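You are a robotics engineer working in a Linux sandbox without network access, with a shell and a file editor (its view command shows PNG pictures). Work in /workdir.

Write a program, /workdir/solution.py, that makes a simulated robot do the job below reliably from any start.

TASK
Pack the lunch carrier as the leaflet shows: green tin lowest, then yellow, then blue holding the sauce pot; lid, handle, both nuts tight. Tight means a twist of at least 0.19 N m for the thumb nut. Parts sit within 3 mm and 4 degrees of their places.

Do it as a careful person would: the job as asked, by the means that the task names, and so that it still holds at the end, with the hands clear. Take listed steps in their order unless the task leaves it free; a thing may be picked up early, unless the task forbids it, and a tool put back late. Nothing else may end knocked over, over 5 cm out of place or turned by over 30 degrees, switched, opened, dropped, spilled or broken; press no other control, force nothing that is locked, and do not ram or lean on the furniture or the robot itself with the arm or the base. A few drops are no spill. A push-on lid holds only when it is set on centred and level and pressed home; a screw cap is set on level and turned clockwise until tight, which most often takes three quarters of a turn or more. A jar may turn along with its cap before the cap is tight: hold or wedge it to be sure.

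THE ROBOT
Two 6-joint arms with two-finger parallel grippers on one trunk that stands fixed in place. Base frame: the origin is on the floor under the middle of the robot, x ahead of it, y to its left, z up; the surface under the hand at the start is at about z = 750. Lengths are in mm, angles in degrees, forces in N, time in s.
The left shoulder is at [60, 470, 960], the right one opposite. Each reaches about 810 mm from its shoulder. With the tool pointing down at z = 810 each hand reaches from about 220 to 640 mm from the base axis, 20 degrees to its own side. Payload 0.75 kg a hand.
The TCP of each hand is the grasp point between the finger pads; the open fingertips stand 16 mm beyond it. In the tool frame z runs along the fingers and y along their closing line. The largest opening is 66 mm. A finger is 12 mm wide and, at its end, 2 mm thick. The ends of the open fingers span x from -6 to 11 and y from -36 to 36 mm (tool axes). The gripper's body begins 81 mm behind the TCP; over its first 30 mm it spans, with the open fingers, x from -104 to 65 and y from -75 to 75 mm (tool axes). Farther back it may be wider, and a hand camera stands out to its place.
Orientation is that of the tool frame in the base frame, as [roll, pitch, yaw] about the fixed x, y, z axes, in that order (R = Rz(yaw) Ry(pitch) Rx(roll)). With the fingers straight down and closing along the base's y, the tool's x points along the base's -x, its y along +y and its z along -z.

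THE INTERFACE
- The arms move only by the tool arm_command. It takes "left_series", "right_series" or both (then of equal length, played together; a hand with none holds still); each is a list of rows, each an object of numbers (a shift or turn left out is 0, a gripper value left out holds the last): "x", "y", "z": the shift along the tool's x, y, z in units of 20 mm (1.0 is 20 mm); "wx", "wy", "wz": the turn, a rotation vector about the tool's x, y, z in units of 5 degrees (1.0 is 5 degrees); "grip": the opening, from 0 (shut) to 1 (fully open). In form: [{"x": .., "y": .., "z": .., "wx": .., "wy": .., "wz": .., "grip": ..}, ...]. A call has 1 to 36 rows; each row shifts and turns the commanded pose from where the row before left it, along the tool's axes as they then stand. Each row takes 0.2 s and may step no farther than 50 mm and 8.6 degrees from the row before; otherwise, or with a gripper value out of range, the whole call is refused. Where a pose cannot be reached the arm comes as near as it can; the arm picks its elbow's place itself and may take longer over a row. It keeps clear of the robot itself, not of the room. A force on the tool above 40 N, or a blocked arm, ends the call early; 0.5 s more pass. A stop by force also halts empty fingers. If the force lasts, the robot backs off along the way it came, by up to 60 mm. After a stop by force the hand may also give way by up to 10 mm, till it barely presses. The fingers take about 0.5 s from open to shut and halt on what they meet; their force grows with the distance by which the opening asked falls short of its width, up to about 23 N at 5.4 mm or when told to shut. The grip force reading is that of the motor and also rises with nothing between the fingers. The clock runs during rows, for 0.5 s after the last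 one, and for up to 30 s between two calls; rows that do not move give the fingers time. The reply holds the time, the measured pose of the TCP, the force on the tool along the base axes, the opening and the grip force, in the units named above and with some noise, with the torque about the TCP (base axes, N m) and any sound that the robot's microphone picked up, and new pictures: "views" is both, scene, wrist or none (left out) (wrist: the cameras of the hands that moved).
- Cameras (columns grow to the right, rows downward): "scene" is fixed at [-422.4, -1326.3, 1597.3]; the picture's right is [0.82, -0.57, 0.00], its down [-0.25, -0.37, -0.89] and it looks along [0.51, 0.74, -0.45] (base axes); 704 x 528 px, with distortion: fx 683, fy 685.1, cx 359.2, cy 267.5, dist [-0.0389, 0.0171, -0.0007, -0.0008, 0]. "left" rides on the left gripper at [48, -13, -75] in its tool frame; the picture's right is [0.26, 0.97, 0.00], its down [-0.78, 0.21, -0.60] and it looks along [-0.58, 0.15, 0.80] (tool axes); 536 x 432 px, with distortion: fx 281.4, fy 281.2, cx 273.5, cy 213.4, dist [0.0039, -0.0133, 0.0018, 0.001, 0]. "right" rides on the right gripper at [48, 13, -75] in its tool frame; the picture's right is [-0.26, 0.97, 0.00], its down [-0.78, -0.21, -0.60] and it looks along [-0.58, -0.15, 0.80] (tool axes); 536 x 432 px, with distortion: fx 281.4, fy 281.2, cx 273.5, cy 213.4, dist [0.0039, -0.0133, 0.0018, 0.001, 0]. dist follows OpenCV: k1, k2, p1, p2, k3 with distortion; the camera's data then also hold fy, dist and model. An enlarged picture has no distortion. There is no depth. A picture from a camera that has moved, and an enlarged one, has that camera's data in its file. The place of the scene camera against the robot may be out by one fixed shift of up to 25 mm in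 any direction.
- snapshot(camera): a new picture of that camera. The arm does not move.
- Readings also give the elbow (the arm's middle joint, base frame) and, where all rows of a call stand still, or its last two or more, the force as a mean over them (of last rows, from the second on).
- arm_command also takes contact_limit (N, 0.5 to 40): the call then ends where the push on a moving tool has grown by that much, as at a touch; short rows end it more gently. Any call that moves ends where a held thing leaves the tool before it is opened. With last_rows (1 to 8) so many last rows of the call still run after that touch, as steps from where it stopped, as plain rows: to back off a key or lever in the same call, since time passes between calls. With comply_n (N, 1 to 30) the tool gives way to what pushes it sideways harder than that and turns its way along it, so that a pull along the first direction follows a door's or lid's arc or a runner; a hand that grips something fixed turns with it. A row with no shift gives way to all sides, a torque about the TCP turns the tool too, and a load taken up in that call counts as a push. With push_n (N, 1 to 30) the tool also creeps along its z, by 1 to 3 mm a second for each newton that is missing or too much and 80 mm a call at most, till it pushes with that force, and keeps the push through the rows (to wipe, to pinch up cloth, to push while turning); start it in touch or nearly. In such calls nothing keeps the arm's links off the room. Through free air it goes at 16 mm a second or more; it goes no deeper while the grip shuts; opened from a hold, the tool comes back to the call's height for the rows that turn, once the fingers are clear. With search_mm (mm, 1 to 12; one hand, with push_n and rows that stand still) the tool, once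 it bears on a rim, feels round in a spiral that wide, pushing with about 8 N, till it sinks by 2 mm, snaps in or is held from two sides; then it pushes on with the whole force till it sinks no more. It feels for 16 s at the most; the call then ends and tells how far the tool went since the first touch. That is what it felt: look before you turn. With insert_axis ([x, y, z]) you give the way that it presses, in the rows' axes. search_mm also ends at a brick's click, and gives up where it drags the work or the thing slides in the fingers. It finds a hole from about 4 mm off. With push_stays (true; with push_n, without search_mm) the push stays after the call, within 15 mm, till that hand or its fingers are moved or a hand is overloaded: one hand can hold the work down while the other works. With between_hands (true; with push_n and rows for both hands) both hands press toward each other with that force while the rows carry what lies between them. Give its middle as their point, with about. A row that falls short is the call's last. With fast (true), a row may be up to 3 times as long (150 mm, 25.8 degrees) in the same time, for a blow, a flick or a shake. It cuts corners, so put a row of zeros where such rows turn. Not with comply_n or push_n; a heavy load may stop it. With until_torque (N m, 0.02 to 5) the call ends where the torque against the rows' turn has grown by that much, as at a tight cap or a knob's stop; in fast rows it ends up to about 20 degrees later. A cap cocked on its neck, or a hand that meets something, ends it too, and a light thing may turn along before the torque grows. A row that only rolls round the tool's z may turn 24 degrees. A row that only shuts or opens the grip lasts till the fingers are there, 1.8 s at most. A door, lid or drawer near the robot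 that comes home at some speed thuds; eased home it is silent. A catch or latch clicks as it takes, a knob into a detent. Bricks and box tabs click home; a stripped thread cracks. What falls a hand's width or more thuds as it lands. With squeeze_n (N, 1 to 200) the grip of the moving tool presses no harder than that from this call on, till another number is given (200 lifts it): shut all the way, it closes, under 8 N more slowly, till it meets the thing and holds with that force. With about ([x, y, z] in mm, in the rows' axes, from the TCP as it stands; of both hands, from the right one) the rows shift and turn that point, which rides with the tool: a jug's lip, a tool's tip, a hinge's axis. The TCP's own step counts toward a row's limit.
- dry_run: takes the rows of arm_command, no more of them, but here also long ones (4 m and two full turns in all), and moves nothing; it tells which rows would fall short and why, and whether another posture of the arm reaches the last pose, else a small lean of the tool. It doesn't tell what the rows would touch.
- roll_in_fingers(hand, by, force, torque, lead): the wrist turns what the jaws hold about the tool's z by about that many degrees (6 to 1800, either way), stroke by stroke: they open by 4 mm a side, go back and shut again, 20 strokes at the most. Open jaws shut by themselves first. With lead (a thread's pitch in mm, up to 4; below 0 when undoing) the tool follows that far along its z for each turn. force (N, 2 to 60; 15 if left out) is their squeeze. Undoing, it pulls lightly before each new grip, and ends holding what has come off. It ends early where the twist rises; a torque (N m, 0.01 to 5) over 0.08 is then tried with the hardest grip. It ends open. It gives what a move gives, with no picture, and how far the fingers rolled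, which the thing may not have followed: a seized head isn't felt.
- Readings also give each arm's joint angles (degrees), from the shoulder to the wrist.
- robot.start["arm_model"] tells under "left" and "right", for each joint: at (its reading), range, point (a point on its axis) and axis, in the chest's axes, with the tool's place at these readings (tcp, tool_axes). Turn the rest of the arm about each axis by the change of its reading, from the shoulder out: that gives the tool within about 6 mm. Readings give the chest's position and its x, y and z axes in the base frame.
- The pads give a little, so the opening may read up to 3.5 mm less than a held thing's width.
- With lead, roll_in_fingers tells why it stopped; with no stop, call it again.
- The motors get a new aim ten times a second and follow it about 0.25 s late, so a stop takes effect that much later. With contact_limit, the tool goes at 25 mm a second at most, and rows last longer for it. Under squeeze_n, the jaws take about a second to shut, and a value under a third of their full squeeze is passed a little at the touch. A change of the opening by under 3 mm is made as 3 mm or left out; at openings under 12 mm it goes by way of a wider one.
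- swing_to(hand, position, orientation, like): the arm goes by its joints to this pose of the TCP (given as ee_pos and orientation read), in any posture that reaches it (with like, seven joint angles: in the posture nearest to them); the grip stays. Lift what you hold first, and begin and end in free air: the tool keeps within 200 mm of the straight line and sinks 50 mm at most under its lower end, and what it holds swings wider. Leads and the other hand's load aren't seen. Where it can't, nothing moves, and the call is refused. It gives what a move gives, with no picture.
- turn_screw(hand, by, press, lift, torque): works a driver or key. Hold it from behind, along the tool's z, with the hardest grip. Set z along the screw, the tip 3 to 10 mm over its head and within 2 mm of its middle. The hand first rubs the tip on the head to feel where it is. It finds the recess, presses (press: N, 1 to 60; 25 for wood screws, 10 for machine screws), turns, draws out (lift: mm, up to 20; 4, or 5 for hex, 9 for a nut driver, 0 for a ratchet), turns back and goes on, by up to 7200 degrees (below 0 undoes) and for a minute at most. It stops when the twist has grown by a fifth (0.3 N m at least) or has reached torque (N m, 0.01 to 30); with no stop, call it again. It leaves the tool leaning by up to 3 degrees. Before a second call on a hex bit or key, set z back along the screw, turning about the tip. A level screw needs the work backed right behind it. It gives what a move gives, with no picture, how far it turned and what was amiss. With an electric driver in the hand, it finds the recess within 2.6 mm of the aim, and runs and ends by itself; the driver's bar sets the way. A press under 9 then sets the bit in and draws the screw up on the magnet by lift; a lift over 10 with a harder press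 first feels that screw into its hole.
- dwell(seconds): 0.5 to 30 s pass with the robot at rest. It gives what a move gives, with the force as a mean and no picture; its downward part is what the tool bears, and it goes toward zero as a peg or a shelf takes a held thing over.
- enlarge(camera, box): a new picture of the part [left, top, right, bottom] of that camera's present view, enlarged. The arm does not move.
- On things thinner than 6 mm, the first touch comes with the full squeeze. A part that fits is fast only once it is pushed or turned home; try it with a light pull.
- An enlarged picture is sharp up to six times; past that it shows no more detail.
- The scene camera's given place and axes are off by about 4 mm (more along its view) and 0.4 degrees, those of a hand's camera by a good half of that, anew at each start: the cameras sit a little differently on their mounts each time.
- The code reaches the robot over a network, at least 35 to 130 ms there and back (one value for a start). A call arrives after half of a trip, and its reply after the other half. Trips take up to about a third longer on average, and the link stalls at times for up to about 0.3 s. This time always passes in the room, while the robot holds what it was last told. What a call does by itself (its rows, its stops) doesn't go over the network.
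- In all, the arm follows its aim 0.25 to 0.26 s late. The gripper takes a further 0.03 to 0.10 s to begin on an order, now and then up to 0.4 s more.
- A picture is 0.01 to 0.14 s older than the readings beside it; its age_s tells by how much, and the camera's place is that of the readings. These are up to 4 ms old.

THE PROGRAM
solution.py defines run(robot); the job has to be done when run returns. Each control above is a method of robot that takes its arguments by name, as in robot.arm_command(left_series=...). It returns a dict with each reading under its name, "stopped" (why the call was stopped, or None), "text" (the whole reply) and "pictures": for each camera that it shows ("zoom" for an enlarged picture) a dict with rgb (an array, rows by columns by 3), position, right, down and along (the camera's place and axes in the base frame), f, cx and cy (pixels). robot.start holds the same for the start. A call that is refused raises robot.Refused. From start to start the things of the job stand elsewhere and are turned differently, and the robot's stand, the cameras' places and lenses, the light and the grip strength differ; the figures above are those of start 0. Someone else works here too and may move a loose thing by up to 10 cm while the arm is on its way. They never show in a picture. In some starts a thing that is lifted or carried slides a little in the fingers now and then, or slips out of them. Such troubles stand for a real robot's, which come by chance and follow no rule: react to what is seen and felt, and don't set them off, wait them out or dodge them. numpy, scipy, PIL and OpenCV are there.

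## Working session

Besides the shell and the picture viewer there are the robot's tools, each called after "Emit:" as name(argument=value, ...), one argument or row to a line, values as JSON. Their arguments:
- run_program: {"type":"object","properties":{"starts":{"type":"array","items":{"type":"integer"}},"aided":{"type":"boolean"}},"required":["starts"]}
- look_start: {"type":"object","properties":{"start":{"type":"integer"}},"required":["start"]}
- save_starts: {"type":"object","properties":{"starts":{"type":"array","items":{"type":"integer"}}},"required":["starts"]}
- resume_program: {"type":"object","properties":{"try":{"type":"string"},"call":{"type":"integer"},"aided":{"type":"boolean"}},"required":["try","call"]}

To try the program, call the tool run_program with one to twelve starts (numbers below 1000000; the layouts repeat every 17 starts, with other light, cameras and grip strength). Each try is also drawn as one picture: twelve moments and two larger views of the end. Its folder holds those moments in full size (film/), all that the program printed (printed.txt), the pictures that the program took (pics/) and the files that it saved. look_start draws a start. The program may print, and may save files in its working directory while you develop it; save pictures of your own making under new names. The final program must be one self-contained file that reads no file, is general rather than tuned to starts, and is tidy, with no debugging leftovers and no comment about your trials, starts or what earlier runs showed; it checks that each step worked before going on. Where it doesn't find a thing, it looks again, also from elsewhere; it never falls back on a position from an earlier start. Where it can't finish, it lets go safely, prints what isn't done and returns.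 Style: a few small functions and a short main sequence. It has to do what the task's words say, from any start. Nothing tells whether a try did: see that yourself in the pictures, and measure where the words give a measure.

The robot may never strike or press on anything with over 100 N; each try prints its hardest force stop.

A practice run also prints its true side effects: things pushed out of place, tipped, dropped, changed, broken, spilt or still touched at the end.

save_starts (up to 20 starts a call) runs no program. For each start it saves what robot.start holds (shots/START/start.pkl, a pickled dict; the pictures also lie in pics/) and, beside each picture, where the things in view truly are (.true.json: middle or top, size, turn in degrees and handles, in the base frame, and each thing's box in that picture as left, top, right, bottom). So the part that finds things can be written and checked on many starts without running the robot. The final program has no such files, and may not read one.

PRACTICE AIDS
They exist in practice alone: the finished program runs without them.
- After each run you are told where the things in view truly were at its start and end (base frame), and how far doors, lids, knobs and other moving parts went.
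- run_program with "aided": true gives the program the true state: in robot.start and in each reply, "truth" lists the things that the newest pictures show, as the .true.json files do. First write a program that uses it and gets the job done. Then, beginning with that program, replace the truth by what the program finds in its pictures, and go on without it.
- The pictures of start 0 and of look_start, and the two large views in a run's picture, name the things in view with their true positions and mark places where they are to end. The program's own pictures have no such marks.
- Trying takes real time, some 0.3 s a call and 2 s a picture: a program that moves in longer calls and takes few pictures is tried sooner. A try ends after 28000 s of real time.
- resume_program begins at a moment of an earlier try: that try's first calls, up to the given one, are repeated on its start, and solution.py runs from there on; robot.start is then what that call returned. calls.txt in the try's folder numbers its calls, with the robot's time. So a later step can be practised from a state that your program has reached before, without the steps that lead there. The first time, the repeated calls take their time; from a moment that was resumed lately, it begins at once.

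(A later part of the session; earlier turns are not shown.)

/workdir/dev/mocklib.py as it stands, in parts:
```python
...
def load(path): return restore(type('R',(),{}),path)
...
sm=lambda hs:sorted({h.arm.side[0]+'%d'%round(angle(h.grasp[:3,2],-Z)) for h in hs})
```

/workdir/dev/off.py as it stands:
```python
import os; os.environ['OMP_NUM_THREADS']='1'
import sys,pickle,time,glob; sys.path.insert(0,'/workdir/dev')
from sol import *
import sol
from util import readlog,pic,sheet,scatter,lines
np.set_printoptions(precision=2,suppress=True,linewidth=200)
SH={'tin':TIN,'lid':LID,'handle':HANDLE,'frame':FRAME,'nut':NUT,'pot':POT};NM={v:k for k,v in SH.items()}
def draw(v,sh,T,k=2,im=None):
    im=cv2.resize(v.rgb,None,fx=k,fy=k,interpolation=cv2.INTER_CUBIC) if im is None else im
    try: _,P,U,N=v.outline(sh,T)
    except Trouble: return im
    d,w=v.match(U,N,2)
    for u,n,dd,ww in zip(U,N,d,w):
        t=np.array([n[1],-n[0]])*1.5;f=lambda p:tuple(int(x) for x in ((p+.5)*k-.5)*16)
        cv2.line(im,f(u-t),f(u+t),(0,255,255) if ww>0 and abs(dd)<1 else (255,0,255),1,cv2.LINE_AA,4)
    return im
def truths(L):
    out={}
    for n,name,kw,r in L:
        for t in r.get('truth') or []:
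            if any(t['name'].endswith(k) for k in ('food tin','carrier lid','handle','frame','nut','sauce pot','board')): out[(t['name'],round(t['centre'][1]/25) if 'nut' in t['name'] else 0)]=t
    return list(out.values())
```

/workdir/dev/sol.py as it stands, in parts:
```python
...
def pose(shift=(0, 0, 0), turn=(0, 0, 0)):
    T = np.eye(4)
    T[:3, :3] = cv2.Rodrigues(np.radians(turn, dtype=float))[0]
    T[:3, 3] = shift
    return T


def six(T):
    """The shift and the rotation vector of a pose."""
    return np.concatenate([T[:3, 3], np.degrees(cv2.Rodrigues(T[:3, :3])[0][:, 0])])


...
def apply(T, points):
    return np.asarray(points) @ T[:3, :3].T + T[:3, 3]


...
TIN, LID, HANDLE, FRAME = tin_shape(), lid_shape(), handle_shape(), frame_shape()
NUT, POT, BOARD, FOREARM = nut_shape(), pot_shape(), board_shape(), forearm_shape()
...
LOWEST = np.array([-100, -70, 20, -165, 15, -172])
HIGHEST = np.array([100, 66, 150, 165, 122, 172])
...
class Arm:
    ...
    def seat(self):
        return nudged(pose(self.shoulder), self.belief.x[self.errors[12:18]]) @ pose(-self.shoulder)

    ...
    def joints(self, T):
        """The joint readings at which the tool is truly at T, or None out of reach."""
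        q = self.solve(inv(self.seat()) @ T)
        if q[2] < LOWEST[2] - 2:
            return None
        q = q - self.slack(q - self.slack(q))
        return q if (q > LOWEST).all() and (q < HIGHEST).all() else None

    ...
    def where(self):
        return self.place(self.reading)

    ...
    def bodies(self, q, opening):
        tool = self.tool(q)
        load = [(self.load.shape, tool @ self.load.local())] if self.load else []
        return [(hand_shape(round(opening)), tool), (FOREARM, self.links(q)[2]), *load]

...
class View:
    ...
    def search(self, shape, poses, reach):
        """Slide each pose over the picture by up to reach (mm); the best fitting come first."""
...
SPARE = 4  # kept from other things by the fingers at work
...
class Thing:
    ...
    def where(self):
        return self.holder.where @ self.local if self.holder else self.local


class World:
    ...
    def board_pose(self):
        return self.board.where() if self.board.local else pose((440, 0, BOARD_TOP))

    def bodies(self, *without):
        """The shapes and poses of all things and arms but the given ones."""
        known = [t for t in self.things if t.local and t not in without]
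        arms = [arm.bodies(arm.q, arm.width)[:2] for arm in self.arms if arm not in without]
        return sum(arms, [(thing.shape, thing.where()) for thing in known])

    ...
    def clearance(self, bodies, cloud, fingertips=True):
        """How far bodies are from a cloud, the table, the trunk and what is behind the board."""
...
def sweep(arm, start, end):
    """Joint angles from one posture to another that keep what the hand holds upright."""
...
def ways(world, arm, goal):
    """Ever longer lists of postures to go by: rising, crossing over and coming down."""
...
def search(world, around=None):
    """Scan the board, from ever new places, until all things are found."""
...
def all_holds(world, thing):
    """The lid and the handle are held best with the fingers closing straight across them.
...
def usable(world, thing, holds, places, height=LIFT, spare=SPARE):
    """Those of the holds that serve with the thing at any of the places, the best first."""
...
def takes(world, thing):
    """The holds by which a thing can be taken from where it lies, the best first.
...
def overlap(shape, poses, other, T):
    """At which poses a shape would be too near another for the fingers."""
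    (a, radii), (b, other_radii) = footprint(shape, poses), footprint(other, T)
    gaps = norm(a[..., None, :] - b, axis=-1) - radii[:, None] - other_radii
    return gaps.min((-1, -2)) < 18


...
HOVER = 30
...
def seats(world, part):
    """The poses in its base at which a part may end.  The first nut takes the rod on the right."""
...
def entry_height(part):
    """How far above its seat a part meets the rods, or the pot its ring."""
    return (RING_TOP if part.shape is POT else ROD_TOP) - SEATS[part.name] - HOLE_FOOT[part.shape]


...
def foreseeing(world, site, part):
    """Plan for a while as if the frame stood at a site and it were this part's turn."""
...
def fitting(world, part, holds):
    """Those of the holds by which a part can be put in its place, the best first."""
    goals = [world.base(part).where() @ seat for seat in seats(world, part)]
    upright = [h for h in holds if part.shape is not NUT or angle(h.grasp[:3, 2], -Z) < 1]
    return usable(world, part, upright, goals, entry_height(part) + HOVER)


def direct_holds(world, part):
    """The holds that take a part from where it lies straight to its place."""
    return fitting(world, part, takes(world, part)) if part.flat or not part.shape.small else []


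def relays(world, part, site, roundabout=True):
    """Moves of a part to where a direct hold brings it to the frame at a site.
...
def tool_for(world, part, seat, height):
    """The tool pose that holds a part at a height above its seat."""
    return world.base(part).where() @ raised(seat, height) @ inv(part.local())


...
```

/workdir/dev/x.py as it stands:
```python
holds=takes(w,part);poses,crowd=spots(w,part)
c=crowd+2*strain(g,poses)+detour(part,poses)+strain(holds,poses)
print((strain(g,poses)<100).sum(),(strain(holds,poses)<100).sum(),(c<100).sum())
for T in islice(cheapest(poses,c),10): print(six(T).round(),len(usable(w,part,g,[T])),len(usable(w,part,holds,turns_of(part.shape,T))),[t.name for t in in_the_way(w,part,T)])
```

```bash
cd /workdir && cat > dev/tight2.py <<'EOF'
# per stroke: reading, true turn of nut relative to frame
import pickle,glob,numpy as np,sys
for pat in sys.argv[1:]:
  for d in sorted(glob.glob('/workdir/runs/'+pat.replace(':','_start'))):
    f=open(d+'/log.pkl','rb');prev=None;print('\n==',d[-12:],end='');last={};pend=None;side=None
    while True:
        try: n,name,kw,r=pickle.load(f)
        except Exception: break
        if 'until_torque' in kw:
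            s='left' if 'left_series' in kw else 'right';o='right' if s=='left' else 'left'
            if r[o+'_gripper_force']>10:
                if s!=side: print('\n ',n,s,'grip %.0f'%r[s+'_gripper_force'],end=': ');side=s
                pend=(abs(r[s+'_joint angles'][6]-prev[s+'_joint angles'][6]),r[s+'_torque'][2],r['stopped'],r[s+'_ee_pos'],r[s+'_grip_width'])
        elif name=='enlarge':
            T=r.get('truth') or []
            fr=[t for t in T if 'lid' in t['name'] and 'carrier' in t['name']]
            nuts=[t for t in T if 'nut' in t['name'] and t['centre'][2]>900]
            if fr and nuts:
              for t in nuts:
                key=t['centre'][1]>fr[0]['centre'][1];a=t['yaw']-fr[0]['yaw']
                if pend and np.hypot(*(np.array(pend[3])-t['centre'])[:2])<60 and key in last:
                    print('%.0f>%.0f:%.2f%s'%(pend[0],(last[key]-a+20)%360-20,pend[1],'*' if pend[2] else ''),end=' ');pend=None
                last[key]=a
        if 'left_ee_pos' in r: prev=r
print()
EOF
python dev/tight2.py '043:*'
```

```text
== 043_start101
  741 left grip 31: 24>307:0.04 212>212:-0.10* 30>28:0.24 29>27:0.25 29>7:0.24 28>26:0.31 29>3:0.24 29>15:0.15 28>13:0.31 
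  818 right grip 31: 31>295:0.22 29>4:0.20 29>0:0.15 29>0:0.23 29>-1:0.17 29>1:0.27 29>-1:0.18 29>0:0.15 30>1:0.18 29>-1:0.21 30>0:0.21 29>0:0.23 29>0:0.19 29>0:0.24 30>1:0.09 30>0:0.22 29>0:0.20 29>0:0.23 30>0:0.12 29>0:0.21 33>2:0.06 29>0:0.26 29>0:0.25 29>0:0.30 29>0:0.23 
== 043_start102
== 043_start103
  948 right grip 32: 24>312:0.07 218>214:-0.09* 30>19:0.22 29>27:0.24 29>27:0.31 29>8:0.23 28>23:0.37 275>280:-0.15* 30>27:0.23 29>1:0.20 29>0:0.26 29>0:0.20 29>0:0.18 29>0:0.26 29>0:0.24 29>0:0.27 29>0:0.26 29>0:0.25 29>0:0.25 29>0:0.26 29>0:0.19 29>0:0.23 29>0:0.24 
== 043_start104
  797 left grip 33: 24>310:0.05 24>308:0.14 30>28:0.16 29>28:0.22 29>24:0.31 30>12:0.15 29>22:0.30 
  863 right grip 33: 24>293:0.13 134>122:-0.13* 30>0:0.20 29>0:0.21 28>0:0.48 30>0:0.20 29>0:0.22 29>0:0.22 29>0:0.25 29>0:0.28 
== 043_start105
  660 left grip 33: 24>314:0.04 177>167:-0.19* 30>30:0.24 28>27:0.30 29>8:0.15 29>23:0.40 
  724 right grip 33: 31>295:0.22 29>6:0.25 29>0:0.28 29>0:0.27 
== 043_start106
  834 right grip 33: 24>307:0.03 269>272:-0.27* 30>27:0.26 29>19:0.28 23>295:0.21 29>22:0.13 29>4:0.06 29>0:0.07 5>-3:-0.19* 30>3:0.05 29>0:0.12 29>0:0.09 5>-3:-0.16* 30>3:0.06 29>0:0.12 30>0:0.04 5>-2:-0.17* 30>2:0.08 30>0:0.05 29>0:0.13 5>-2:-0.15* 29>2:0.08 30>0:0.13 29>0:0.15 4>0:-0.08* 31>1:0.07 
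== 043_start107
  788 left grip 33: 24>304:0.10 220>202:-0.22* 30>18:0.22 28>26:0.33 30>15:0.19 28>15:0.31 
  851 right grip 33: 24>303:0.36 29>0:0.26 
== 043_start108
  804 right grip 33: 24>311:0.06 213>209:-0.01* 30>25:0.24 28>24:0.27 29>14:0.16 29>18:0.35 24>306:0.22 30>7:0.19 29>0:0.18 30>0:0.21 30>0:0.18 29>0:0.19 29>0:0.15 29>0:0.15 29>0:0.17 29>0:0.17 30>0:0.22 29>0:0.17 29>0:0.21 29>0:0.19 29>0:0.16 29>0:0.20 29>0:0.20 29>0:0.22 29>0:0.20 29>0:0.18 29>3:0.23 29>0:0.16 29>0:0.17 29>0:0.14 
== 043_start109
  699 left grip 23: 24>311:0.09 181>179:-0.11* 30>28:0.22 29>26:0.25 29>4:0.20 29>28:0.29 
  762 right grip 23: 24>292:0.21 29>21:0.14 30>3:0.13 29>0:0.14 4>-1:-0.15* 30>1:0.11 30>0:0.16 29>0:0.15 29>0:0.15 29>0:0.12 30>0:0.12 29>0:0.08 6>0:-0.13* 29>0:0.10 30>0:0.17 29>0:0.14 29>0:0.12 29>0:0.15 30>0:0.15 29>0:0.15 26>1:0.17 29>0:0.06 30>0:0.11 30>0:0.09 5>-1:-0.14* 30>1:0.07 30>0:0.08 29>0:0.14 5>0:-0.16* 30>0:0.11 29>0:0.08 30>0:0.08 6>0:-0.12* 30>0:0.10 30>0:0.07 29>0:0.07 6>0:-0.13* 30>0:0.14 
== 043_start110
  744 right grip 24: 24>309:0.07 212>207:-0.16* 30>11:0.15 29>26:0.24 30>8:0.07 29>18:0.21 29>3:0.26 29>3:0.24 29>16:0.20 29>5:0.22 29>4:0.27 29>2:0.30 250>240:-0.13* 31>24:0.16 28>28:0.22 29>20:0.25 29>0:0.24 30>-1:0.23 29>1:0.22 29>0:0.20 29>0:0.23 29>0:0.24 29>0:0.23 29>0:0.23 29>0:0.27 29>0:0.19 29>0:0.28 
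== 043_start111
  713 left grip 29: 24>304:0.00 230>214:-0.11* 29>28:0.23 30>9:0.22 29>26:0.25 30>10:0.09 29>17:0.31 29>4:0.27 
  789 right grip 29: 24>291:0.20 29>21:0.18 29>0:0.20 29>0:0.22 29>0:0.23 29>0:0.20 29>0:0.25 29>0:0.28 29>0:0.18 29>0:0.23 29>0:0.25 29>0:0.25 29>0:0.22 29>0:0.22 29>0:0.25 29>0:0.23 29>0:0.24 28>0:0.26 29>0:0.22 29>0:0.28 27>2:0.17 29>0:0.25 29>-1:0.20 29>0:0.23 29>1:0.28 
== 043_start112
  770 left grip 33: 24>309:0.03 199>199:-0.09* 30>18:0.21 28>26:0.31 29>25:0.37 
  828 right grip 32: 24>303:0.05 270>251:-0.15* 29>2:0.27 29>1:0.23 29>0:0.22 29>0:0.22 29>0:0.22 29>0:0.20 29>0:0.23 29>-1:0.24 29>0:0.23 29>1:0.25 29>-1:0.27 29>0:0.24 29>0:0.22 29>0:0.29 
```

```bash
cd /workdir && python dev/tight2.py '039:*' '038:*'
```

```text
== 039_start100
  695 left grip 32: 24>310:0.07 24>304:0.04 221>205:-0.11* 62>48:-0.05* 47>18:-0.16* 24>5:-0.09* 
  789 right grip 31: 24>295:0.18 22>11:-0.06* 
== /039_start86
  735 left grip 32: 24>313:0.05 214>206:-0.27* 28>21:-0.13* 
  789 right grip 32: 24>312:0.11 50>39:-0.16* 20>0:-0.10* 
== /039_start88
  640 left grip 25: 24>312:0.06 218>213:-0.08* 17>10:-0.09* 
  691 right grip 25: 31>298:0.16 16>5:-0.11* 
== /039_start89
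  790 right grip 32: 24>304:0.04 25>290:0.08 22>11:-0.05* 24>292:0.26 27>17:-0.21* 
== /039_start90
  717 left grip 28: 24>302:0.03 235>221:-0.11* 59>33:-0.10* 17>18:-0.09* 
  770 right grip 28: 24>294:0.18 59>45:-0.01* 29>1:-0.12* 
== /039_start91
  920 right grip 33: 24>311:0.03 265>262:-0.11* 41>16:-0.09* 15>6:-0.17* 24>307:0.22 16>7:-0.12* 
== /039_start92
  761 left grip 33: 24>311:0.04 196>190:-0.08* 52>35:-0.08* 27>6:-0.07* 
  812 right grip 33: 24>295:0.16 33>20:-0.15* 5>-6:-0.12* 
== /039_start93
  780 right grip 34: 24>310:0.04 284>282:0.07* 16>9:0.03* 23>306:0.39 8>-6:-0.14* 
== /039_start94
  702 left grip 33: 24>307:0.06 24>309:0.29 19>13:-0.18* 
  755 right grip 33: 24>307:0.10 16>14:-0.10* 
== /039_start96
  811 left grip 33: 24>308:0.05 236>219:-0.25* 31>31:-0.09* 14>15:-0.08* 
  865 right grip 33: 32>301:0.18 13>2:-0.15* 
== /039_start97
  798 left grip 22: 24>308:0.05 262>237:-0.18* 47>21:-0.13* 151>30:0.03* 
== /039_start98
  748 left grip 30: 24>311:0.06 24>298:0.28 28>22:-0.06* 
  802 right grip 30: 24>297:0.20 23>9:-0.15* 
== /038_start68
  714 left grip 22: 24>308:0.07 248>218:-0.01* 77>39:-0.06* 27>10:-0.13* 
  771 right grip 23: 24>291:0.17 118>45:-0.09* 28>1:-0.16* 
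== /038_start69
== /038_start70
  690 left grip 32: 32>310:0.06 24>308:0.24 59>59:-0.16* 43>41:-0.10* 26>12:-0.10* 
  755 right grip 33: 24>307:0.19 73>70:-0.07* 17>1:-0.12* 
== /038_start72
  814 right grip 24: 24>302:0.06 23>289:0.27 56>46:-0.20* 5>2:-0.15* 24>289:0.17 35>23:-0.08* 5>0:-0.11* 
== /038_start74
== /038_start76
== /038_start78
  652 left grip 24: 24>310:0.08 257>231:-0.09* 29>11:-0.11* 
  698 right grip 24: 24>305:0.10 24>308:0.20 14>9:-0.07* 
== /038_start79
== /038_start80
== /038_start82
  734 left grip 25: 24>312:0.09 273>261:-0.07* 42>38:-0.09* 23>13:-0.05* 
  789 right grip 25: 31>334:0.16 84>323:0.05* 61>42:-0.15* 32>1:-0.15* 28>6:-0.15* 
== /038_start83
== /038_start84
  618 left grip 23: 24>307:0.05 215>193:-0.21* 42>36:-0.20* 30>18:-0.17* 
  668 right grip 23: 32>295:0.15 25>11:-0.10* 
```

```bash
cd /workdir && grep -E "PICK|checkpoint|SITE|!!" runs/043_start102/dbg.txt | cut -c1-150 | head -50; python - <<'EOF'
import pickle,glob,re,collections
c=collections.Counter()
for d in sorted(glob.glob('/workdir/runs/043_*')):
    f=open(d+'/log.pkl','rb')
    while True:
        try: n,name,kw,r=pickle.load(f)
        except Exception: break
        for l in r.get('text','').split('\n'):
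            if re.search('sound|heard|crack|click|thud',l): print(d[-3:],n,l[:100])
EOF
```

```text
  39     69 !! fit out of sight
  39     69 !! fit out of sight
  82    203 == checkpoint choose_site cpu 43 unknowns 210
  96    233 SITE [422.  -7. 758.   0.   0.  89.]
 105    254 PICK handle right lean 0 [-3. -0. 44.] -> [ 540. -217.  758.    0.    0.  119.]
 122    288 == checkpoint fit_part green tin cpu 59 unknowns 270
 129    305 PICK frame right lean 15 [-70.   5. 132.] -> [422.  -7. 758.   0.   0.  89.]
 151    340 == checkpoint fit_part green tin cpu 63 unknowns 324
 151    340 PICK green tin left lean 0 [16. 48. 43.] -> [414.  -7. 764.   0.   0.  93.]
 169    376 == checkpoint slide_on green tin cpu 65 unknowns 336
 208    447 == checkpoint fit_part yellow tin cpu 75 unknowns 396
 208    447 PICK yellow tin right lean 0 [-38.  34.  43.] -> [415.  -7. 802.   0.   0.  93.]
 221    476 == checkpoint slide_on yellow tin cpu 77 unknowns 408
 256    538 == checkpoint fit_part blue tin cpu 89 unknowns 468
 256    538 PICK blue tin left lean 0 [38. 34. 43.] -> [415.  -6. 841.   0.   0.  93.]
 262    553 !! pick lost the blue tin
 262    553 == checkpoint RECOVER lost the blue tin cpu 90 unknowns 474
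 267    562 == checkpoint fit_part blue tin cpu 92 unknowns 486
 267    562 PICK blue tin left lean 0 [38. 34. 43.] -> [415.  -6. 841.   0.   0.  93.]
 278    586 == checkpoint slide_on blue tin cpu 94 unknowns 498
 313    649 == checkpoint fit_part sauce pot cpu 108 unknowns 558
 313    649 PICK sauce pot left lean 15 [-1.  5. 27.] -> [415.  -8. 853.   0.   0. -27.]
 327    679 == checkpoint slide_on sauce pot cpu 111 unknowns 570
 359    727 == checkpoint fit_part lid cpu 122 unknowns 648
 359    727 PICK lid right lean 0 [-69.  -0.  22.] -> [416.  -8. 879.  -0.   0.  93.]
 374    758 == checkpoint slide_on lid cpu 124 unknowns 660
 413    823 == checkpoint fit_part handle cpu 138 unknowns 720
 413    823 PICK handle right lean 30 [-1.  0. 44.] -> [415.  -7. 899.   0.   0.  93.]
 427    856 == checkpoint slide_on handle cpu 139 unknowns 732
 463    930 == checkpoint fit_part nut cpu 154 unknowns 792
 463    930 PICK nut right lean 0 [ 1.  3. 19.] -> [419. -75. 907.  -0.   0.  33.]
 477    960 == checkpoint start_nut nut cpu 155 unknowns 804
 499   1000 == checkpoint run_down nut cpu 165 unknowns 846
 547   1134 == checkpoint fit_part nut cpu 173 unknowns 960
 550   1145 PICK nut right lean 30 [-6.  2. 16.] -> [ 500. -200.  758.    0.    0.   -1.]
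 567   1172 == checkpoint fit_part nut cpu 180 unknowns 996
 571   1201 PICK nut right lean 0 [-0.  3. 19.] -> [ 397. -151.  758.    0.    0.   29.]
 587   1229 == checkpoint fit_part nut cpu 207 unknowns 1032
 587   1229 !! fit_part no way to bring the nut to the frame
 587   1229 == checkpoint RECOVER no way to bring the nut to the frame cpu 235 unknowns 1032
 588   1261 == checkpoint fit_part nut cpu 235 unknowns 1032
 588   1261 !! fit_part no way to bring the nut to the frame
 588   1261 == checkpoint RECOVER no way to bring the nut to the frame cpu 260 unknowns 1032
 593   1292 == checkpoint fit_part nut cpu 261 unknowns 1038
 593   1292 !! fit_part no way to bring the nut to the frame
 593   1292 == checkpoint RECOVER no way to bring the nut to the frame cpu 288 unknowns 1038
 596   1324 == checkpoint fit_part nut cpu 290 unknowns 1044
 596   1324 !! fit_part no way to bring the nut to the frame
 596   1324 == checkpoint RECOVER no way to bring the nut to the frame cpu 314 unknowns 1044
 599   1355 == checkpoint fit_part nut cpu 315 unknowns 1050
```

```bash
cd /workdir && cat dev/mock.py dev/mocklib.py dev/tr.sh; sh dev/tr.sh 043:103 6 '!!' 40 | cut -c1-170; sh dev/tr.sh 043:101 5 '!! send' 20 | cut -c1-170
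```

```text
import sys; sys.path.insert(0,'/workdir/dev')
from mocklib import *
jig=float(os.environ.get('JIG',0))
for s in map(int,sys.argv[1:]):
    t0=time.time();w=setup(s,jig)
    try:
        choose_site(w)
        for part in w.parts[3:]:
            for k in range(8):
                if prepare(w,part): break
            else: raise Trouble('too many')
        for part in w.parts:
            for k in range(8):
                if (screw_on if part.shape is NUT else fit_part)(w,part): break
            else: raise Trouble('too many')
        for n in w.parts[:5:-1]: tighten(w,n)
        withdraw(w)
    except Trouble as e:
        import traceback
        out.append('!!! %s %s'%(e,[f.name for f in traceback.extract_tb(e.__traceback__)][1:]))
        if 'no way to bring' in str(e):
            tb=e.__traceback__
            while tb.tb_next: tb=tb.tb_next
            g=fitting(w,part,all_holds(w,part));sm=lambda hs:sorted({h.arm.side[0]+'%d'%angle(h.grasp[:3,2],-Z) for h in hs})
            out.append('at %s takes %s gives %s'%(six(part.where()).round(),sm(takes(w,part)),sm(g)))
            if os.environ.get('X'): exec(open('/workdir/dev/x.py').read())
    print(s,len(out),' '.join(out),'| %.0fs'%(time.time()-t0),flush=True)
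# kinematic dry run of the planner on the true layouts
import sys; sys.path.insert(0,'/workdir/dev')
from off import *
import json
def layout(s):
    seen={}
    for f in glob.glob(f'/workdir/shots/{s}/pics/*.true.json'):
        d=json.load(open(f))
        for t in (d if isinstance(d,list) else d.get('things',d)): seen[(t['name'],tuple(t['centre']))]=t
    return list(seen.values())
def follow(a,path,learn=1,**k): a.q=a.goal=path[-1];a.reading=a.links(a.q)[5];a.rows=getattr(a,'rows',0)+len(path)
def grip(a,o,**k): a.opening=o;a.width=o or 22
def check(a):
    if a.load: a.width=GRIP_WIDTH[a.load.shape]
Arm.realign=lambda a:0;Arm.follow=follow;Arm.grip=grip;Arm.check_load=check
def look(w,a,t,reach=0): s=(w.frame if t.fast else t).sights;s[len(s)]=1;t.flat=t.where()[2,2]>.995;return True
sol.look=look
out=[]
_pick=sol.pick
def pick(w,t,m):
    out.append('%s:%s%d>(%d,%d,%d)'%(t.name.split()[0],m.arm.side[0],angle(m.grasp[:3,2],-Z),*six(m.place)[[0,1,5]]) if m.place[2,3]<760 else '%s:%s%d'%(t.name.split()[0].upper(),m.arm.side[0],angle(m.grasp[:3,2],-Z)));_pick(w,t,m)
sol.pick=pick
def stroke(w,a,n): n.turned+=310;n.twists.append(.3*(n.turned>1600))
sol.stroke=stroke
_go=sol.go_to
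def go_to(w,a,T):
    if angle(T[:3,2],-Z)>44.5 and not a.load: out.append('hold:%s%d'%(a.side[0],angle(T[:3,2],-Z)))
    _go(w,a,T)
sol.go_to=go_to

_d=open('/workdir/dev/dbg.py').read();G={}
exec(_d[_d.index('def restore'):_d.index("wrap('choose_site'")])
def load(path): return restore(type('R',(),{}),path)
def setup(s,jig=0):
    rng=np.random.default_rng(s);st=pickle.load(open(f'/workdir/shots/{s%17}/start.pkl','rb'));w=World(type('R',(),{'start':st}));out.clear()
    TT=layout(s%17);b=[t for t in TT if 'bamboo' in t['name']][0];w.put(w.board,pose([*b['centre'][:2],758],(b['yaw']+90)*Z))
    for a in w.arms: w.belief.x[a.errors[12:15]]=rng.normal(0,5,3)*(s>16)
    for t in TT:
        for th in w.missing():
            if t['name'].replace(' food','').endswith(th.name) and 'pitcher' not in t['name']:
                T=pose(t['centre'],t['tilt']*np.sign(t['centre'][0]-b['centre'][0])*Y)@pose(-t['size'][2]/2*Z,t['yaw']*Z);w.put(th,T);look(w,0,th);break
    if jig:
        th=w.things[rng.integers(9)]
        for _ in range(50):
            T=pose(np.r_[rng.uniform(-jig,jig,2),0])@th.where()
            if not in_the_way(w,th,T) and abs(T[0,3]-b['centre'][0])<115: w.put(th,T);look(w,0,th);break
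    for a in w.arms: park(w,a)
    w.parts[6:]=sorted(w.parts[6:],key=lambda n:n.where()[1,3])
    return w
sm=lambda hs:sorted({h.arm.side[0]+'%d'%round(angle(h.grasp[:3,2],-Z)) for h in hs})
# tr.sh RUN:START [before] [pattern]: context of troubles
f=/workdir/runs/$(echo $1 | sed 's/:/_start/')/dbg.txt
grep -v 'checkpoint\|out of sight' $f | grep -B${2:-3} "!!.*${3:-}" | sed 's/  */ /g; s/yaw 0.0//; s/ z \[.*//; s/the commanded.*//' | cut -c1-120 | head -${4:-40}
```

```bash
cd /workdir && cat > tmp/x102.py <<'EOF'
import sys; sys.path.insert(0,'/workdir/dev')
from mocklib import *
for cp in (122,547,567,587):
    w=load(f'runs/043_start102/cp_{cp}.pkl')
    print(cp,'board',six(w.board.where()).round(),[(t.name,six(t.where()).round()[[0,1,2,3,4,5]].tolist()) for t in (w.frame,*w.parts[6:])])
    print(' shoulders',[apply(a.seat(),a.shoulder).round() for a in w.arms])
    if cp>200:
        p=w.parts[7]
        print(' takes',sm(takes(w,p)),'gives',sm(fitting(w,p,all_holds(w,p))))
w=load('runs/043_start102/cp_587.pkl');p=w.parts[7]
gives=fitting(w,p,all_holds(w,p));H=all_holds(w,p);tk=takes(w,p)
B=w.board_pose()
for x in range(-88,89,16):
    row=''
    for y in range(-200,330,16):
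        T=B@pose((x,y,0))
        if overlap(NUT,T,FRAME,w.frame.where()): row+=' # ';continue
        f=lambda hs,sp:bool(usable(w,p,hs,[T],spare=sp))
        row+=('R' if f([h for h in H if h.arm.side=='right'][::3],SPARE) else '.')+('L' if f(gives[::4],2*SPARE) else 'l' if f([h for h in H if h.arm.side=='left'][::3],2*SPARE) else '.')+' '
    print(T[0,3].round(),row)
print(apply(B,(0,-200,0)))
EOF
time python tmp/x102.py; grep -n "no clear\|left the tool" runs/043_start10[13]/dbg.txt | cut -c1-200
```

```text
122 board [486. -40. 758.   0.   0.  -1.] [('frame', [523.0, -39.0, 758.0, 0.0, -0.0, 90.0]), ('nut', [444.0, -372.0, 758.0, 0.0, 0.0, 1.0]), ('nut', [601.0, -217.0, 753.0, 13.0, 37.0, 1.0])]
 shoulders [array([ 63., 465., 960.]), array([  57., -472.,  960.])]
547 board [486. -40. 758.   0.   0.  -1.] [('frame', [418.0, -8.0, 758.0, 0.0, -0.0, 92.0]), ('nut', [421.0, -76.0, 908.0, -0.0, -0.0, 92.0]), ('nut', [601.0, -217.0, 754.0, 13.0, 37.0, 1.0])]
 shoulders [array([ 64., 466., 961.]), array([  56., -471.,  960.])]
 takes ['r30', 'r44'] gives ['l0']
567 board [486. -40. 758.   0.   0.  -1.] [('frame', [418.0, -8.0, 758.0, 0.0, -0.0, 92.0]), ('nut', [421.0, -76.0, 908.0, -0.0, -0.0, 92.0]), ('nut', [492.0, -196.0, 758.0, 0.0, -0.0, 0.0])]
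 shoulders [array([ 64., 466., 961.]), array([  57., -471.,  960.])]
 takes ['r0', 'r15', 'r30', 'r44'] gives ['l0']
587 board [486. -40. 758.   0.   0.  -1.] [('frame', [418.0, -8.0, 758.0, 0.0, -0.0, 92.0]), ('nut', [421.0, -76.0, 908.0, 0.0, -0.0, 92.0]), ('nut', [397.0, -151.0, 758.0, -0.0, 0.0, 29.0])]
 shoulders [array([ 64., 466., 961.]), array([  57., -471.,  960.])]
 takes ['r0', 'r15', 'r30', 'r44'] gives ['l0']
402.0 R. R. R. R. R. R. R. R.  #  #  #  #  #  #  #  #  #  #  #  #  #  # .l .l .L .L .L .L .L .L .L .L .L .L 
418.0 R. R. R. R. R. R. R. R.  #  #  #  #  #  #  #  #  #  #  #  #  #  # .l .l .L .L .L .L .L .L .L .L .L .L 
434.0 R. R. R. R. R. R. R. R.  #  #  #  #  #  #  #  #  #  #  #  #  #  # .l .l .L .L .L .L .L .L .L .L .L .L 
450.0 R. R. R. R. R. R. R. R.  #  #  #  #  #  #  #  #  #  #  #  #  # .l .l .l .L .L .L .L .L .L .L .L .L .L 
466.0 R. R. R. R. R. R. R. R. R.  #  #  #  #  #  #  #  #  #  #  # .l .l .L .L .L .L .L .L .L .L .L .L .L .L 
482.0 R. R. R. R. R. R. R. R. R. R. R.  #  #  #  #  #  #  #  # .l .l .l .L .L .L .L .L .L .L .L .L .L .L .L 
498.0 R. R. R. R. R. R. R. R. R. R. R. R.  #  #  #  #  #  # .l .l .l .L .L .L .L .L .L .L .L .L .L .L .L .L 
514.0 R. R. R. R. R. R. R. R. R. R. R. R. .. .. .. .. .l .l .l .l .l .l .L .L .L .L .L .L .L .L .L .L .L .L 
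530.0 R. R. R. R. R. R. R. R. R. R. R. R. R. R. R. .. .. .l .l .l .l .l .l .L .L .L .L .L .L .L .L .L .L .L 
546.0 R. R. R. R. R. R. R. R. R. R. R. R. R. .. .. .. .l .l .l .l .l .l .l .l .l .L .L .L .L .L .L .L .L .L 
562.0 R. R. R. R. R. R. R. R. R. R. R. R. R. R. .. .. .. .l .l .l .l .l .l .l .l .l .l .L .L .L .L .L .L .L 
578.0 R. R. R. R. R. R. R. R. R. R. R. R. R. R. R. .. .. .. .l .l .l .l .l .l .l .l .l .l .L .L .L .L .L .L 
[ 483.38 -239.98  758.  ]
runs/043_start101/dbg.txt:337: 609   1264 !! send the left arm stopped: stopped in row 17 (left hand): the held thing left the tool; the commanded pose is now the measured one
runs/043_start101/dbg.txt:338: 609   1264 == checkpoint RECOVER the left arm stopped: stopped in row 17 (left hand): the held thing left the tool; the commanded pose is now the measured one cpu 180 un
runs/043_start103/dbg.txt:146: 276    549 !! travel no clear way for the left arm
runs/043_start103/dbg.txt:147: 276    549 == checkpoint RECOVER no clear way for the left arm cpu 99 unknowns 486
runs/043_start103/dbg.txt:155: 298    583 !! travel no clear way for the left arm
runs/043_start103/dbg.txt:156: 298    583 == checkpoint RECOVER no clear way for the left arm cpu 101 unknowns 516
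runs/043_start103/dbg.txt:173: 335    652 !! travel no clear way for the left arm
runs/043_start103/dbg.txt:174: 335    652 == checkpoint RECOVER no clear way for the left arm cpu 110 unknowns 570
real	0m23.872s
user	0m23.571s
sys	0m0.148s
```

```bash
cd /workdir && cat > tmp/x102b.py <<'EOF'
import sys; sys.path.insert(0,'/workdir/dev')
from mocklib import *
w=load('runs/043_start102/cp_122.pkl');p=w.parts[7];site=w.site
print([(t.name,six(t.where()).round()[[0,1,5]].tolist()) for t in w.things])
with foreseeing(w,site,p):
    print('direct',sm(direct_holds(w,p)),'takes',sm(takes(w,p)))
    print([(sm([h]),six(h.place).round(),b) for h,b in relays(w,p,site,False)])
print('now takes',sm(takes(w,p)))
print([(sm([h]),six(h.place).round(),[x.name for x in b]) for h,b in islice(relays(w,p,site),8)])
EOF
time python tmp/x102b.py; sed -n 138,178p runs/043_start103/dbg.txt | cut -c1-150; sed -n 325,345p runs/043_start101/dbg.txt | cut -c1-150
```

```text
[('frame', [523.0, -39.0, 90.0]), ('green tin', [529.0, 146.0, 90.0]), ('yellow tin', [442.0, -224.0, 90.0]), ('blue tin', [503.0, 360.0, 138.0]), ('sauce pot', [422.0, 167.0, 0.0]), ('lid', [531.0, -370.0, 90.0]), ('handle', [539.0, -216.0, 120.0]), ('nut', [444.0, -372.0, 1.0]), ('nut', [601.0, -217.0, 1.0])]
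direct [] takes ['r30', 'r44']
[]
now takes []
[]
 256    514  let go 5.3
 259    518   saw frame r 0.84/237 n 1 flat [ 427.3 -124.7  758. ] err [ 5.3 -2.7  0. ] yaw -0.1 tilt 0.0/0 z [758.0, 920.0]
 262    523   saw frame r 0.67/342 n 1 flat [ 427.4 -124.8  758. ] err [ 5.4 -2.8  0. ] yaw -0.3 tilt 0.0/0 z [758.0, 920.0]
 262    523 == checkpoint fit_part green tin cpu 97 unknowns 474
 262    523 PICK green tin left lean 44 [-19.  48.  39.] -> [ 427. -125.  764.    0.   -0.  106.]
 268    537   saw green tin l 0.94/121 n 9 flat [538.3 146.9 758. ] err [ 6.3 -1.1  0.3] yaw 0.0 tilt 0.0/0 z [758.0, 801.0]
 272    544  trimmed in 2 [-0.9 -1.   1.4] w 23.2
 275    548  held 4.2
 276    549 !! travel no clear way for the left arm
 276    549 == checkpoint RECOVER no clear way for the left arm cpu 99 unknowns 486
 281    559  let go 4.2
 284    562   saw green tin l 0.94/113 n 1 flat [535.7 149.6 758. ] err [ 6.7 -1.4  0.3] yaw -0.3 tilt 0.0/0 z [758.0, 801.0]
 284    562 == checkpoint fit_part green tin cpu 100 unknowns 504
 284    562 PICK green tin left lean 44 [-19.  48.  39.] -> [ 427. -125.  764.    0.   -0.  106.]
 287    566   saw green tin l 0.96/111 n 2 flat [535.7 149.7 758. ] err [ 6.7 -1.3  0.3] yaw -0.3 tilt 0.0/0 z [758.0, 801.0]
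 294    577  trimmed in 5 [ 0.3 -0.2 -0.2] w 23.2
 297    582  held 4.2
 298    583 !! travel no clear way for the left arm
 298    583 == checkpoint RECOVER no clear way for the left arm cpu 101 unknowns 516
 303    593  let go 4.2
 306    596   saw green tin l 0.94/114 n 1 flat [538.  150.1 758. ] err [ 7.  -1.9  0.3] yaw -0.2 tilt 0.0/0 z [758.0, 801.0]
 310    608   saw lid r 0.83/223 n 10 flat [ 487.7 -416.4  757.9] err [ 5.7 -2.4 -0.1] yaw 0.3 tilt 0.0/0 z [758.0, 778.0]
 311    608   saw nut r 0.78/102 n 3 flat [ 413.2 -308.1  758. ] err [ 6.2 -2.1 -0. ] yaw 0.0 tilt 0.0/0 z [758.0, 772.0]
 312    608   saw handle r 0.80/199 n 4 flat [ 561.7 -267.1  757.9] err [ 5.7 -2.1 -0.4] yaw -0.5 tilt 0.0/0 z [758.0, 804.0]
 314    614   saw nut r 0.75/102 n 6 flat [ 531.9 -190.8  758.1] err [ 5.9 -1.8  0.1] yaw 0.0 tilt 0.0/0 z [758.0, 772.0]
 315    614   saw frame r 0.64/340 n 2 flat [ 427.5 -124.5  758. ] err [ 5.5 -2.5  0. ] yaw -0.4 tilt 0.0/0 z [758.0, 920.0]
 320    628   saw yellow tin l 0.88/292 n 3 flat [429.8  55.5 758. ] err [ 5.8 -1.5  0.3] yaw -0.4 tilt 0.0/0 z [758.0, 801.0]
 321    628   saw green tin l 0.87/297 n 2 flat [538.  150.4 758. ] err [ 7.  -1.6  0.3] yaw -0.3 tilt 0.0/0 z [758.0, 801.0]
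 322    628   saw sauce pot l 0.90/173 n 4 flat [446.  190.3 757.9] err [ 6.  -1.7  0.4] yaw 0.0 tilt 0.0/0 z [758.0, 781.0]
 324    634   saw blue tin l 0.84/289 n 6 flat [484.2 375.2 758. ] err [ 6.2 -0.8  0.3] yaw 0.0 tilt 0.0/0 z [758.0, 801.0]
 324    634 == checkpoint fit_part green tin cpu 109 unknowns 558
 324    634 PICK green tin left lean 44 [-19.  48.  39.] -> [ 428. -125.  764.    0.   -0.  106.]
 328    641   saw green tin l 0.92/118 n 3 flat [538.1 150.3 758. ] err [ 7.1 -1.7  0.3] yaw -0.3 tilt 0.0/0 z [758.0, 801.0]
 331    647  trimmed in 1 [ 0.2 -0.2  0.7] w 22.8
 334    651  held 4.2
 335    652 !! travel no clear way for the left arm
 335    652 == checkpoint RECOVER no clear way for the left arm cpu 110 unknowns 570
 340    662  let go 4.2
 343    665   saw green tin l 0.94/119 n 1 flat [537.4 151.1 758. ] err [ 6.4 -1.9  0.3] yaw -0.4 tilt 0.0/0 z [758.0, 801.0]
 347    678   saw lid r 0.87/220 n 11 flat [ 487.6 -416.7  757.9] err [ 5.6 -2.6 -0.1] yaw 0.3 tilt 0.0/0 z [758.0, 778.0]
 348    678   saw nut r 0.87/102 n 4 flat [ 413.1 -308.2  758. ] err [ 6.1 -2.2  0. ] yaw 0.0 tilt 0.0/0 z [758.0, 772.0]
 588   1222  roll r q6 -155 [432.2 -60.9 915.7] w 35.5 F [-1.3, -2.9, -2.5] Mz 0.02
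 589   1222   saw nut r 0.94/102 n 1  [434.5 -62.9 908. ] err [ 2.5 -1.9 -0. ] yaw 0.0 tilt 0.0/0 z [908.0, 922.0]
 589   1222  trimmed in 0 [-1.2 -0.7 -1. ] w 35.5
 589   1222  stroke 1550 0.04
 591   1225   saw lid r 0.83/72 n 2  [442.8   4.9 878.2] err [ 2.8 -2.1 -0.8] yaw -0.1 tilt 0.2/0 z [879.0, 899.0]
 591   1225 == checkpoint fit_part nut cpu 176 unknowns 954
 595   1240   saw lid l 0.76/113 n 3  [442.8   4.8 878.3] err [ 2.8 -2.3 -0.7] yaw -0.5 tilt 0.2/0 z [879.0, 899.0]
 596   1240   saw nut l 1.00/102 n 4 flat [587.4  42.6 758. ] err [ 3.4 -2.4 -0. ] yaw 0.0 tilt 0.0/0 z [758.0, 772.0]
 596   1240 PICK nut left lean 44 [-2.  3. 19.] -> [504. 128. 758.   0.   0. -32.]
 600   1248   saw nut l 0.99/102 n 5 flat [587.4  42.5 758. ] err [ 3.4 -2.5  0. ] yaw 0.0 tilt 0.0/0 z [758.0, 772.0]
 604   1254  trimmed in 2 [ 1.  -0.3  0.7] w 34.6
 607   1259  held 24.7
 609   1264 !! send the left arm stopped: stopped in row 17 (left hand): the held thing left the tool; the commanded pose is now the measured one
 609   1264 == checkpoint RECOVER the left arm stopped: stopped in row 17 (left hand): the held thing left the tool; the commanded pose is now the mea
 611   1268 SCAN left [496. 130. 758.]
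 615   1274   saw nut l 1.00/102 n 1 flat [520.3 128.7 758. ] err [ 4.3 -2.3 -0. ] yaw 0.0 tilt 0.0/0 z [758.0, 772.0]
 615   1274 == checkpoint fit_part nut cpu 182 unknowns 984
 615   1274 PICK nut left lean 0 [ 1.  3. 19.] -> [450.  72. 907.   0.  -0.  24.]
 619   1285   saw nut l 0.97/102 n 2 flat [519.9 128.9 758. ] err [ 3.9 -2.1 -0. ] yaw 0.0 tilt 0.0/0 z [758.0, 772.0]
 626   1295  trimmed in 5 [-0.  -0.3 -1.8] w 34.9
 629   1299  held 24.8
real	0m1.929s
user	0m1.871s
sys	0m0.056s
```

```bash
cd /workdir && grep -E "PICK|SITE" runs/043_start103/dbg.txt | cut -c1-120; cat > tmp/x103.py <<'EOF'
import sys; sys.path.insert(0,'/workdir/dev')
from mocklib import *
w=load('runs/043_start103/cp_276.pkl');p=w.parts[0];arm=w.arms[0]
for seat in seats(w,p):
    T=tool_for(w,p,seat,entry_height(p)+HOVER);q=arm.joints(T);print(q,arm.goal)
    if q is None: continue
    cloud=w.cloud(arm,arm.load)
    print('end gap',w.clearance(arm.bodies(q,arm.width),cloud))
    for stops in ways(w,arm,q):
        path=[x for a,b in zip(stops,stops[1:]) for x in [*sweep(arm,a,b),b] if a is not b]
        print(len(path),abs(np.diff([arm.goal,*path],axis=0)).max().round(),abs(np.clip(path,LOWEST,HIGHEST)-path).max(0).round(1),np.round([w.clearance(arm.bodies(x,arm.width),cloud) for x in path]).astype(int)[-24:])
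EOF
python tmp/x103.py; sh dev/tr.sh 043:107 8 '' 40; sh dev/tr.sh 043:111 6 'frame' 20
```

```text
 151    311 SITE [ 429. -121.  758.    0.    0.  104.]
 158    333 PICK handle right lean 0 [-3. -0. 44.] -> [ 563. -267.  758.    0.    0.   74.]
 185    382 PICK nut right lean 0 [ 3.  0. 19.] -> [ 402. -313.  758.    0.    0.   29.]
 208    424 PICK yellow tin right lean 30 [-27. -43.  43.] -> [431.  55. 758.   0.   0.  89.]
 240    482 PICK frame right lean 15 [-68.  -1. 134.] -> [ 429. -121.  758.    0.    0.  104.]
 262    523 PICK green tin left lean 44 [-19.  48.  39.] -> [ 427. -125.  764.    0.   -0.  106.]
 284    562 PICK green tin left lean 44 [-19.  48.  39.] -> [ 427. -125.  764.    0.   -0.  106.]
 324    634 PICK green tin left lean 44 [-19.  48.  39.] -> [ 428. -125.  764.    0.   -0.  106.]
 371    727 PICK yellow tin right lean 15 [-12.  49.  44.] -> [550. -75. 758.   0.   0.  89.]
 399    782 PICK green tin left lean 0 [34. 38. 43.] -> [439.  23. 758.   0.   0. 119.]
 415    810 PICK green tin right lean 15 [33. 40. 42.] -> [ 428. -125.  764.    0.   -0.  106.]
 469    930 PICK yellow tin right lean 15 [37. 35. 44.] -> [ 434. -126.  802.    0.    0.  105.]
 525   1050 PICK blue tin left lean 44 [ 38. -34.  43.] -> [ 434. -126.  841.    0.   -0.  105.]
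 584   1173 PICK sauce pot left lean 0 [ 3.  0. 28.] -> [407.  39. 758.   0.   0.  -1.]
 600   1200 PICK sauce pot right lean 15 [ 0.  1. 29.] -> [ 435. -127.  853.    0.    0.  -15.]
 650   1284 PICK lid right lean 0 [-69.  -0.  22.] -> [ 436. -127.  879.   -0.    0.  105.]
 694   1371 PICK handle right lean 0 [ 3.  0. 44.] -> [ 435. -126.  899.   -0.   -0.  105.]
 739   1463 PICK nut right lean 0 [ 2. -2. 19.] -> [ 452. -191.  907.   -0.    0.  -15.]
 827   1694 PICK nut right lean 0 [-1. -3. 19.] -> [422. -62. 907.   0.  -0.  44.]
[  65.09   51.     37.6   -15.17   52.36 -148.58] [ 29.2   29.14 102.86  74.68  23.78  90.94]
end gap 14.0755856355077
41 11.0 [0. 0. 0. 0. 0. 0.] [29 40 40 40 40 40 40 40 36 40 40 39 34 40 40 40 37 23 10  3  3  6 14 14]
41 11.0 [0. 0. 0. 0. 0. 0.] [29 40 40 40 40 40 40 40 36 40 40 39 34 40 40 40 37 23 10  3  3  6 14 14]
46 11.0 [0. 0. 0. 0. 0. 0.] [38 40 40 40 40 40 40 40 40 40 40 39 40 40 40 40 34 20  8  4  6  7 14 14]
50 11.0 [0. 0. 0. 0. 0. 0.] [40 40 40 40 40 40 40 40 40 40 40 40 40 40 40 40 32 18  8  8  8  9 14 14]
57 11.0 [0.  0.  0.  0.  2.8 0. ] [40 40 40 40 40 40 40 40 40 40 40 40 40 32 31 30 29 28 27 27 27 18 14 14]
64 12.0 [ 0.   0.   0.   0.  12.8  0. ] [40 40 40 40 40 40 40 40 40 40 40 40 40 40 40 40 40 40 40 40 40 28 14 14]
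66 14.0 [ 0.   0.   0.   0.  21.2  0. ] [40 40 40 40 40 40 40 40 40 40 40 40 40 40 40 40 40 40 40 40 40 40 14 14]
70 16.0 [ 0.   0.   0.   0.  29.6  0. ] [40 40 40 40 40 40 40 40 40 40 40 40 40 40 40 40 40 40 40 40 40 40 14 14]
None [ 29.2   29.14 102.86  74.68  23.78  90.94]
 156 356 saw frame l 0.54/265 n 1 flat [317.5 52.5 758. ] err [ 2.5 -1.5 0. ] yaw 1.6 tilt 0.0/0
 159 361 saw frame l 0.83/329 n 1 flat [316.5 52.8 758. ] err [ 1.5 -1.2 0. ] yaw -0.1 tilt 0.0/0
 163 373 saw nut r 0.92/102 n 4 flat [410.2 -76.5 758. ] err [ 1.2 -1.5 -0. ]  tilt 0.0/0
 164 373 saw nut r 0.79/102 n 4 flat [356.9 -40.4 758. ] err [ 0.9 -1.4 0. ]  tilt 0.0/0
 165 373 saw frame r 0.58/341 n 2 flat [316.3 52.8 758. ] err [ 1.3 -1.2 0. ] yaw -0.1 tilt 0.0/0
 169 382 saw sauce pot l 0.84/173 n 5 flat [326.4 209.5 757.9] err [ 1.3 -0.5 0.4]  tilt 0.0/0
 169 382 PICK frame left lean 0 [-69. 3. 133.] -> [324. 52. 758. 0. 0. 75.]
 173 391 no fit FRAME [316. 53. 758.] 0.44/181
 173 391 !! pick lost the frame
--
 475 987 off_seat lid [ 0.6 -0.1 0.2]
 476 992 PICK handle left lean 0 [-3. -0. 44.] -> [296. 54. 899. 0. 0. 83.]
 482 1008 saw handle l 0.77/135 n 2 flat [301.9 323.3 758. ] err [ 1.9 0.3 -0.3] yaw 0.1 tilt 0.0/0
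 484 1012 trimmed in 0 [0.1 0.5 1. ] w 31.6
 487 1017 held 10.5
 494 1037 saw lid r 0.89/154 n 1 [296. 53.5 878.7] err [ 0.9 -1.5 -0.3] yaw -0.0 tilt 0.1/0
 495 1037 saw frame r 0.62/152 n 1 flat [295.6 53.1 758. ] err [ 0.6 -0.9 0. ] yaw -1.3 tilt 0.0/0
 496 1037 saw handle r 0.74/183 n 1 [297.8 54.6 939. ] err [ 2.3 0.2 -2.3] yaw 0.3 tilt 1.8/1
 496 1037 !! face the right hand finds no place to look from
 129 306 PICK frame right lean 0 [-67. -3. 133.] -> [380. -14. 758. 0. 0. 90.]
 135 319 saw frame r 0.77/279 n 9 flat [430.7 -63.5 758.1] err [0.7 0.5 0.1] yaw 0.2 tilt 0.0/0
 137 323 trimmed in 0 [-0.2 0.8 0.6] w 25.9
 140 328 held 5.6
 144 335 let go 5.4
 147 338 no fit FRAME [382. -14. 758.] 0.46/263
 147 338 !! set_down lost the frame
```

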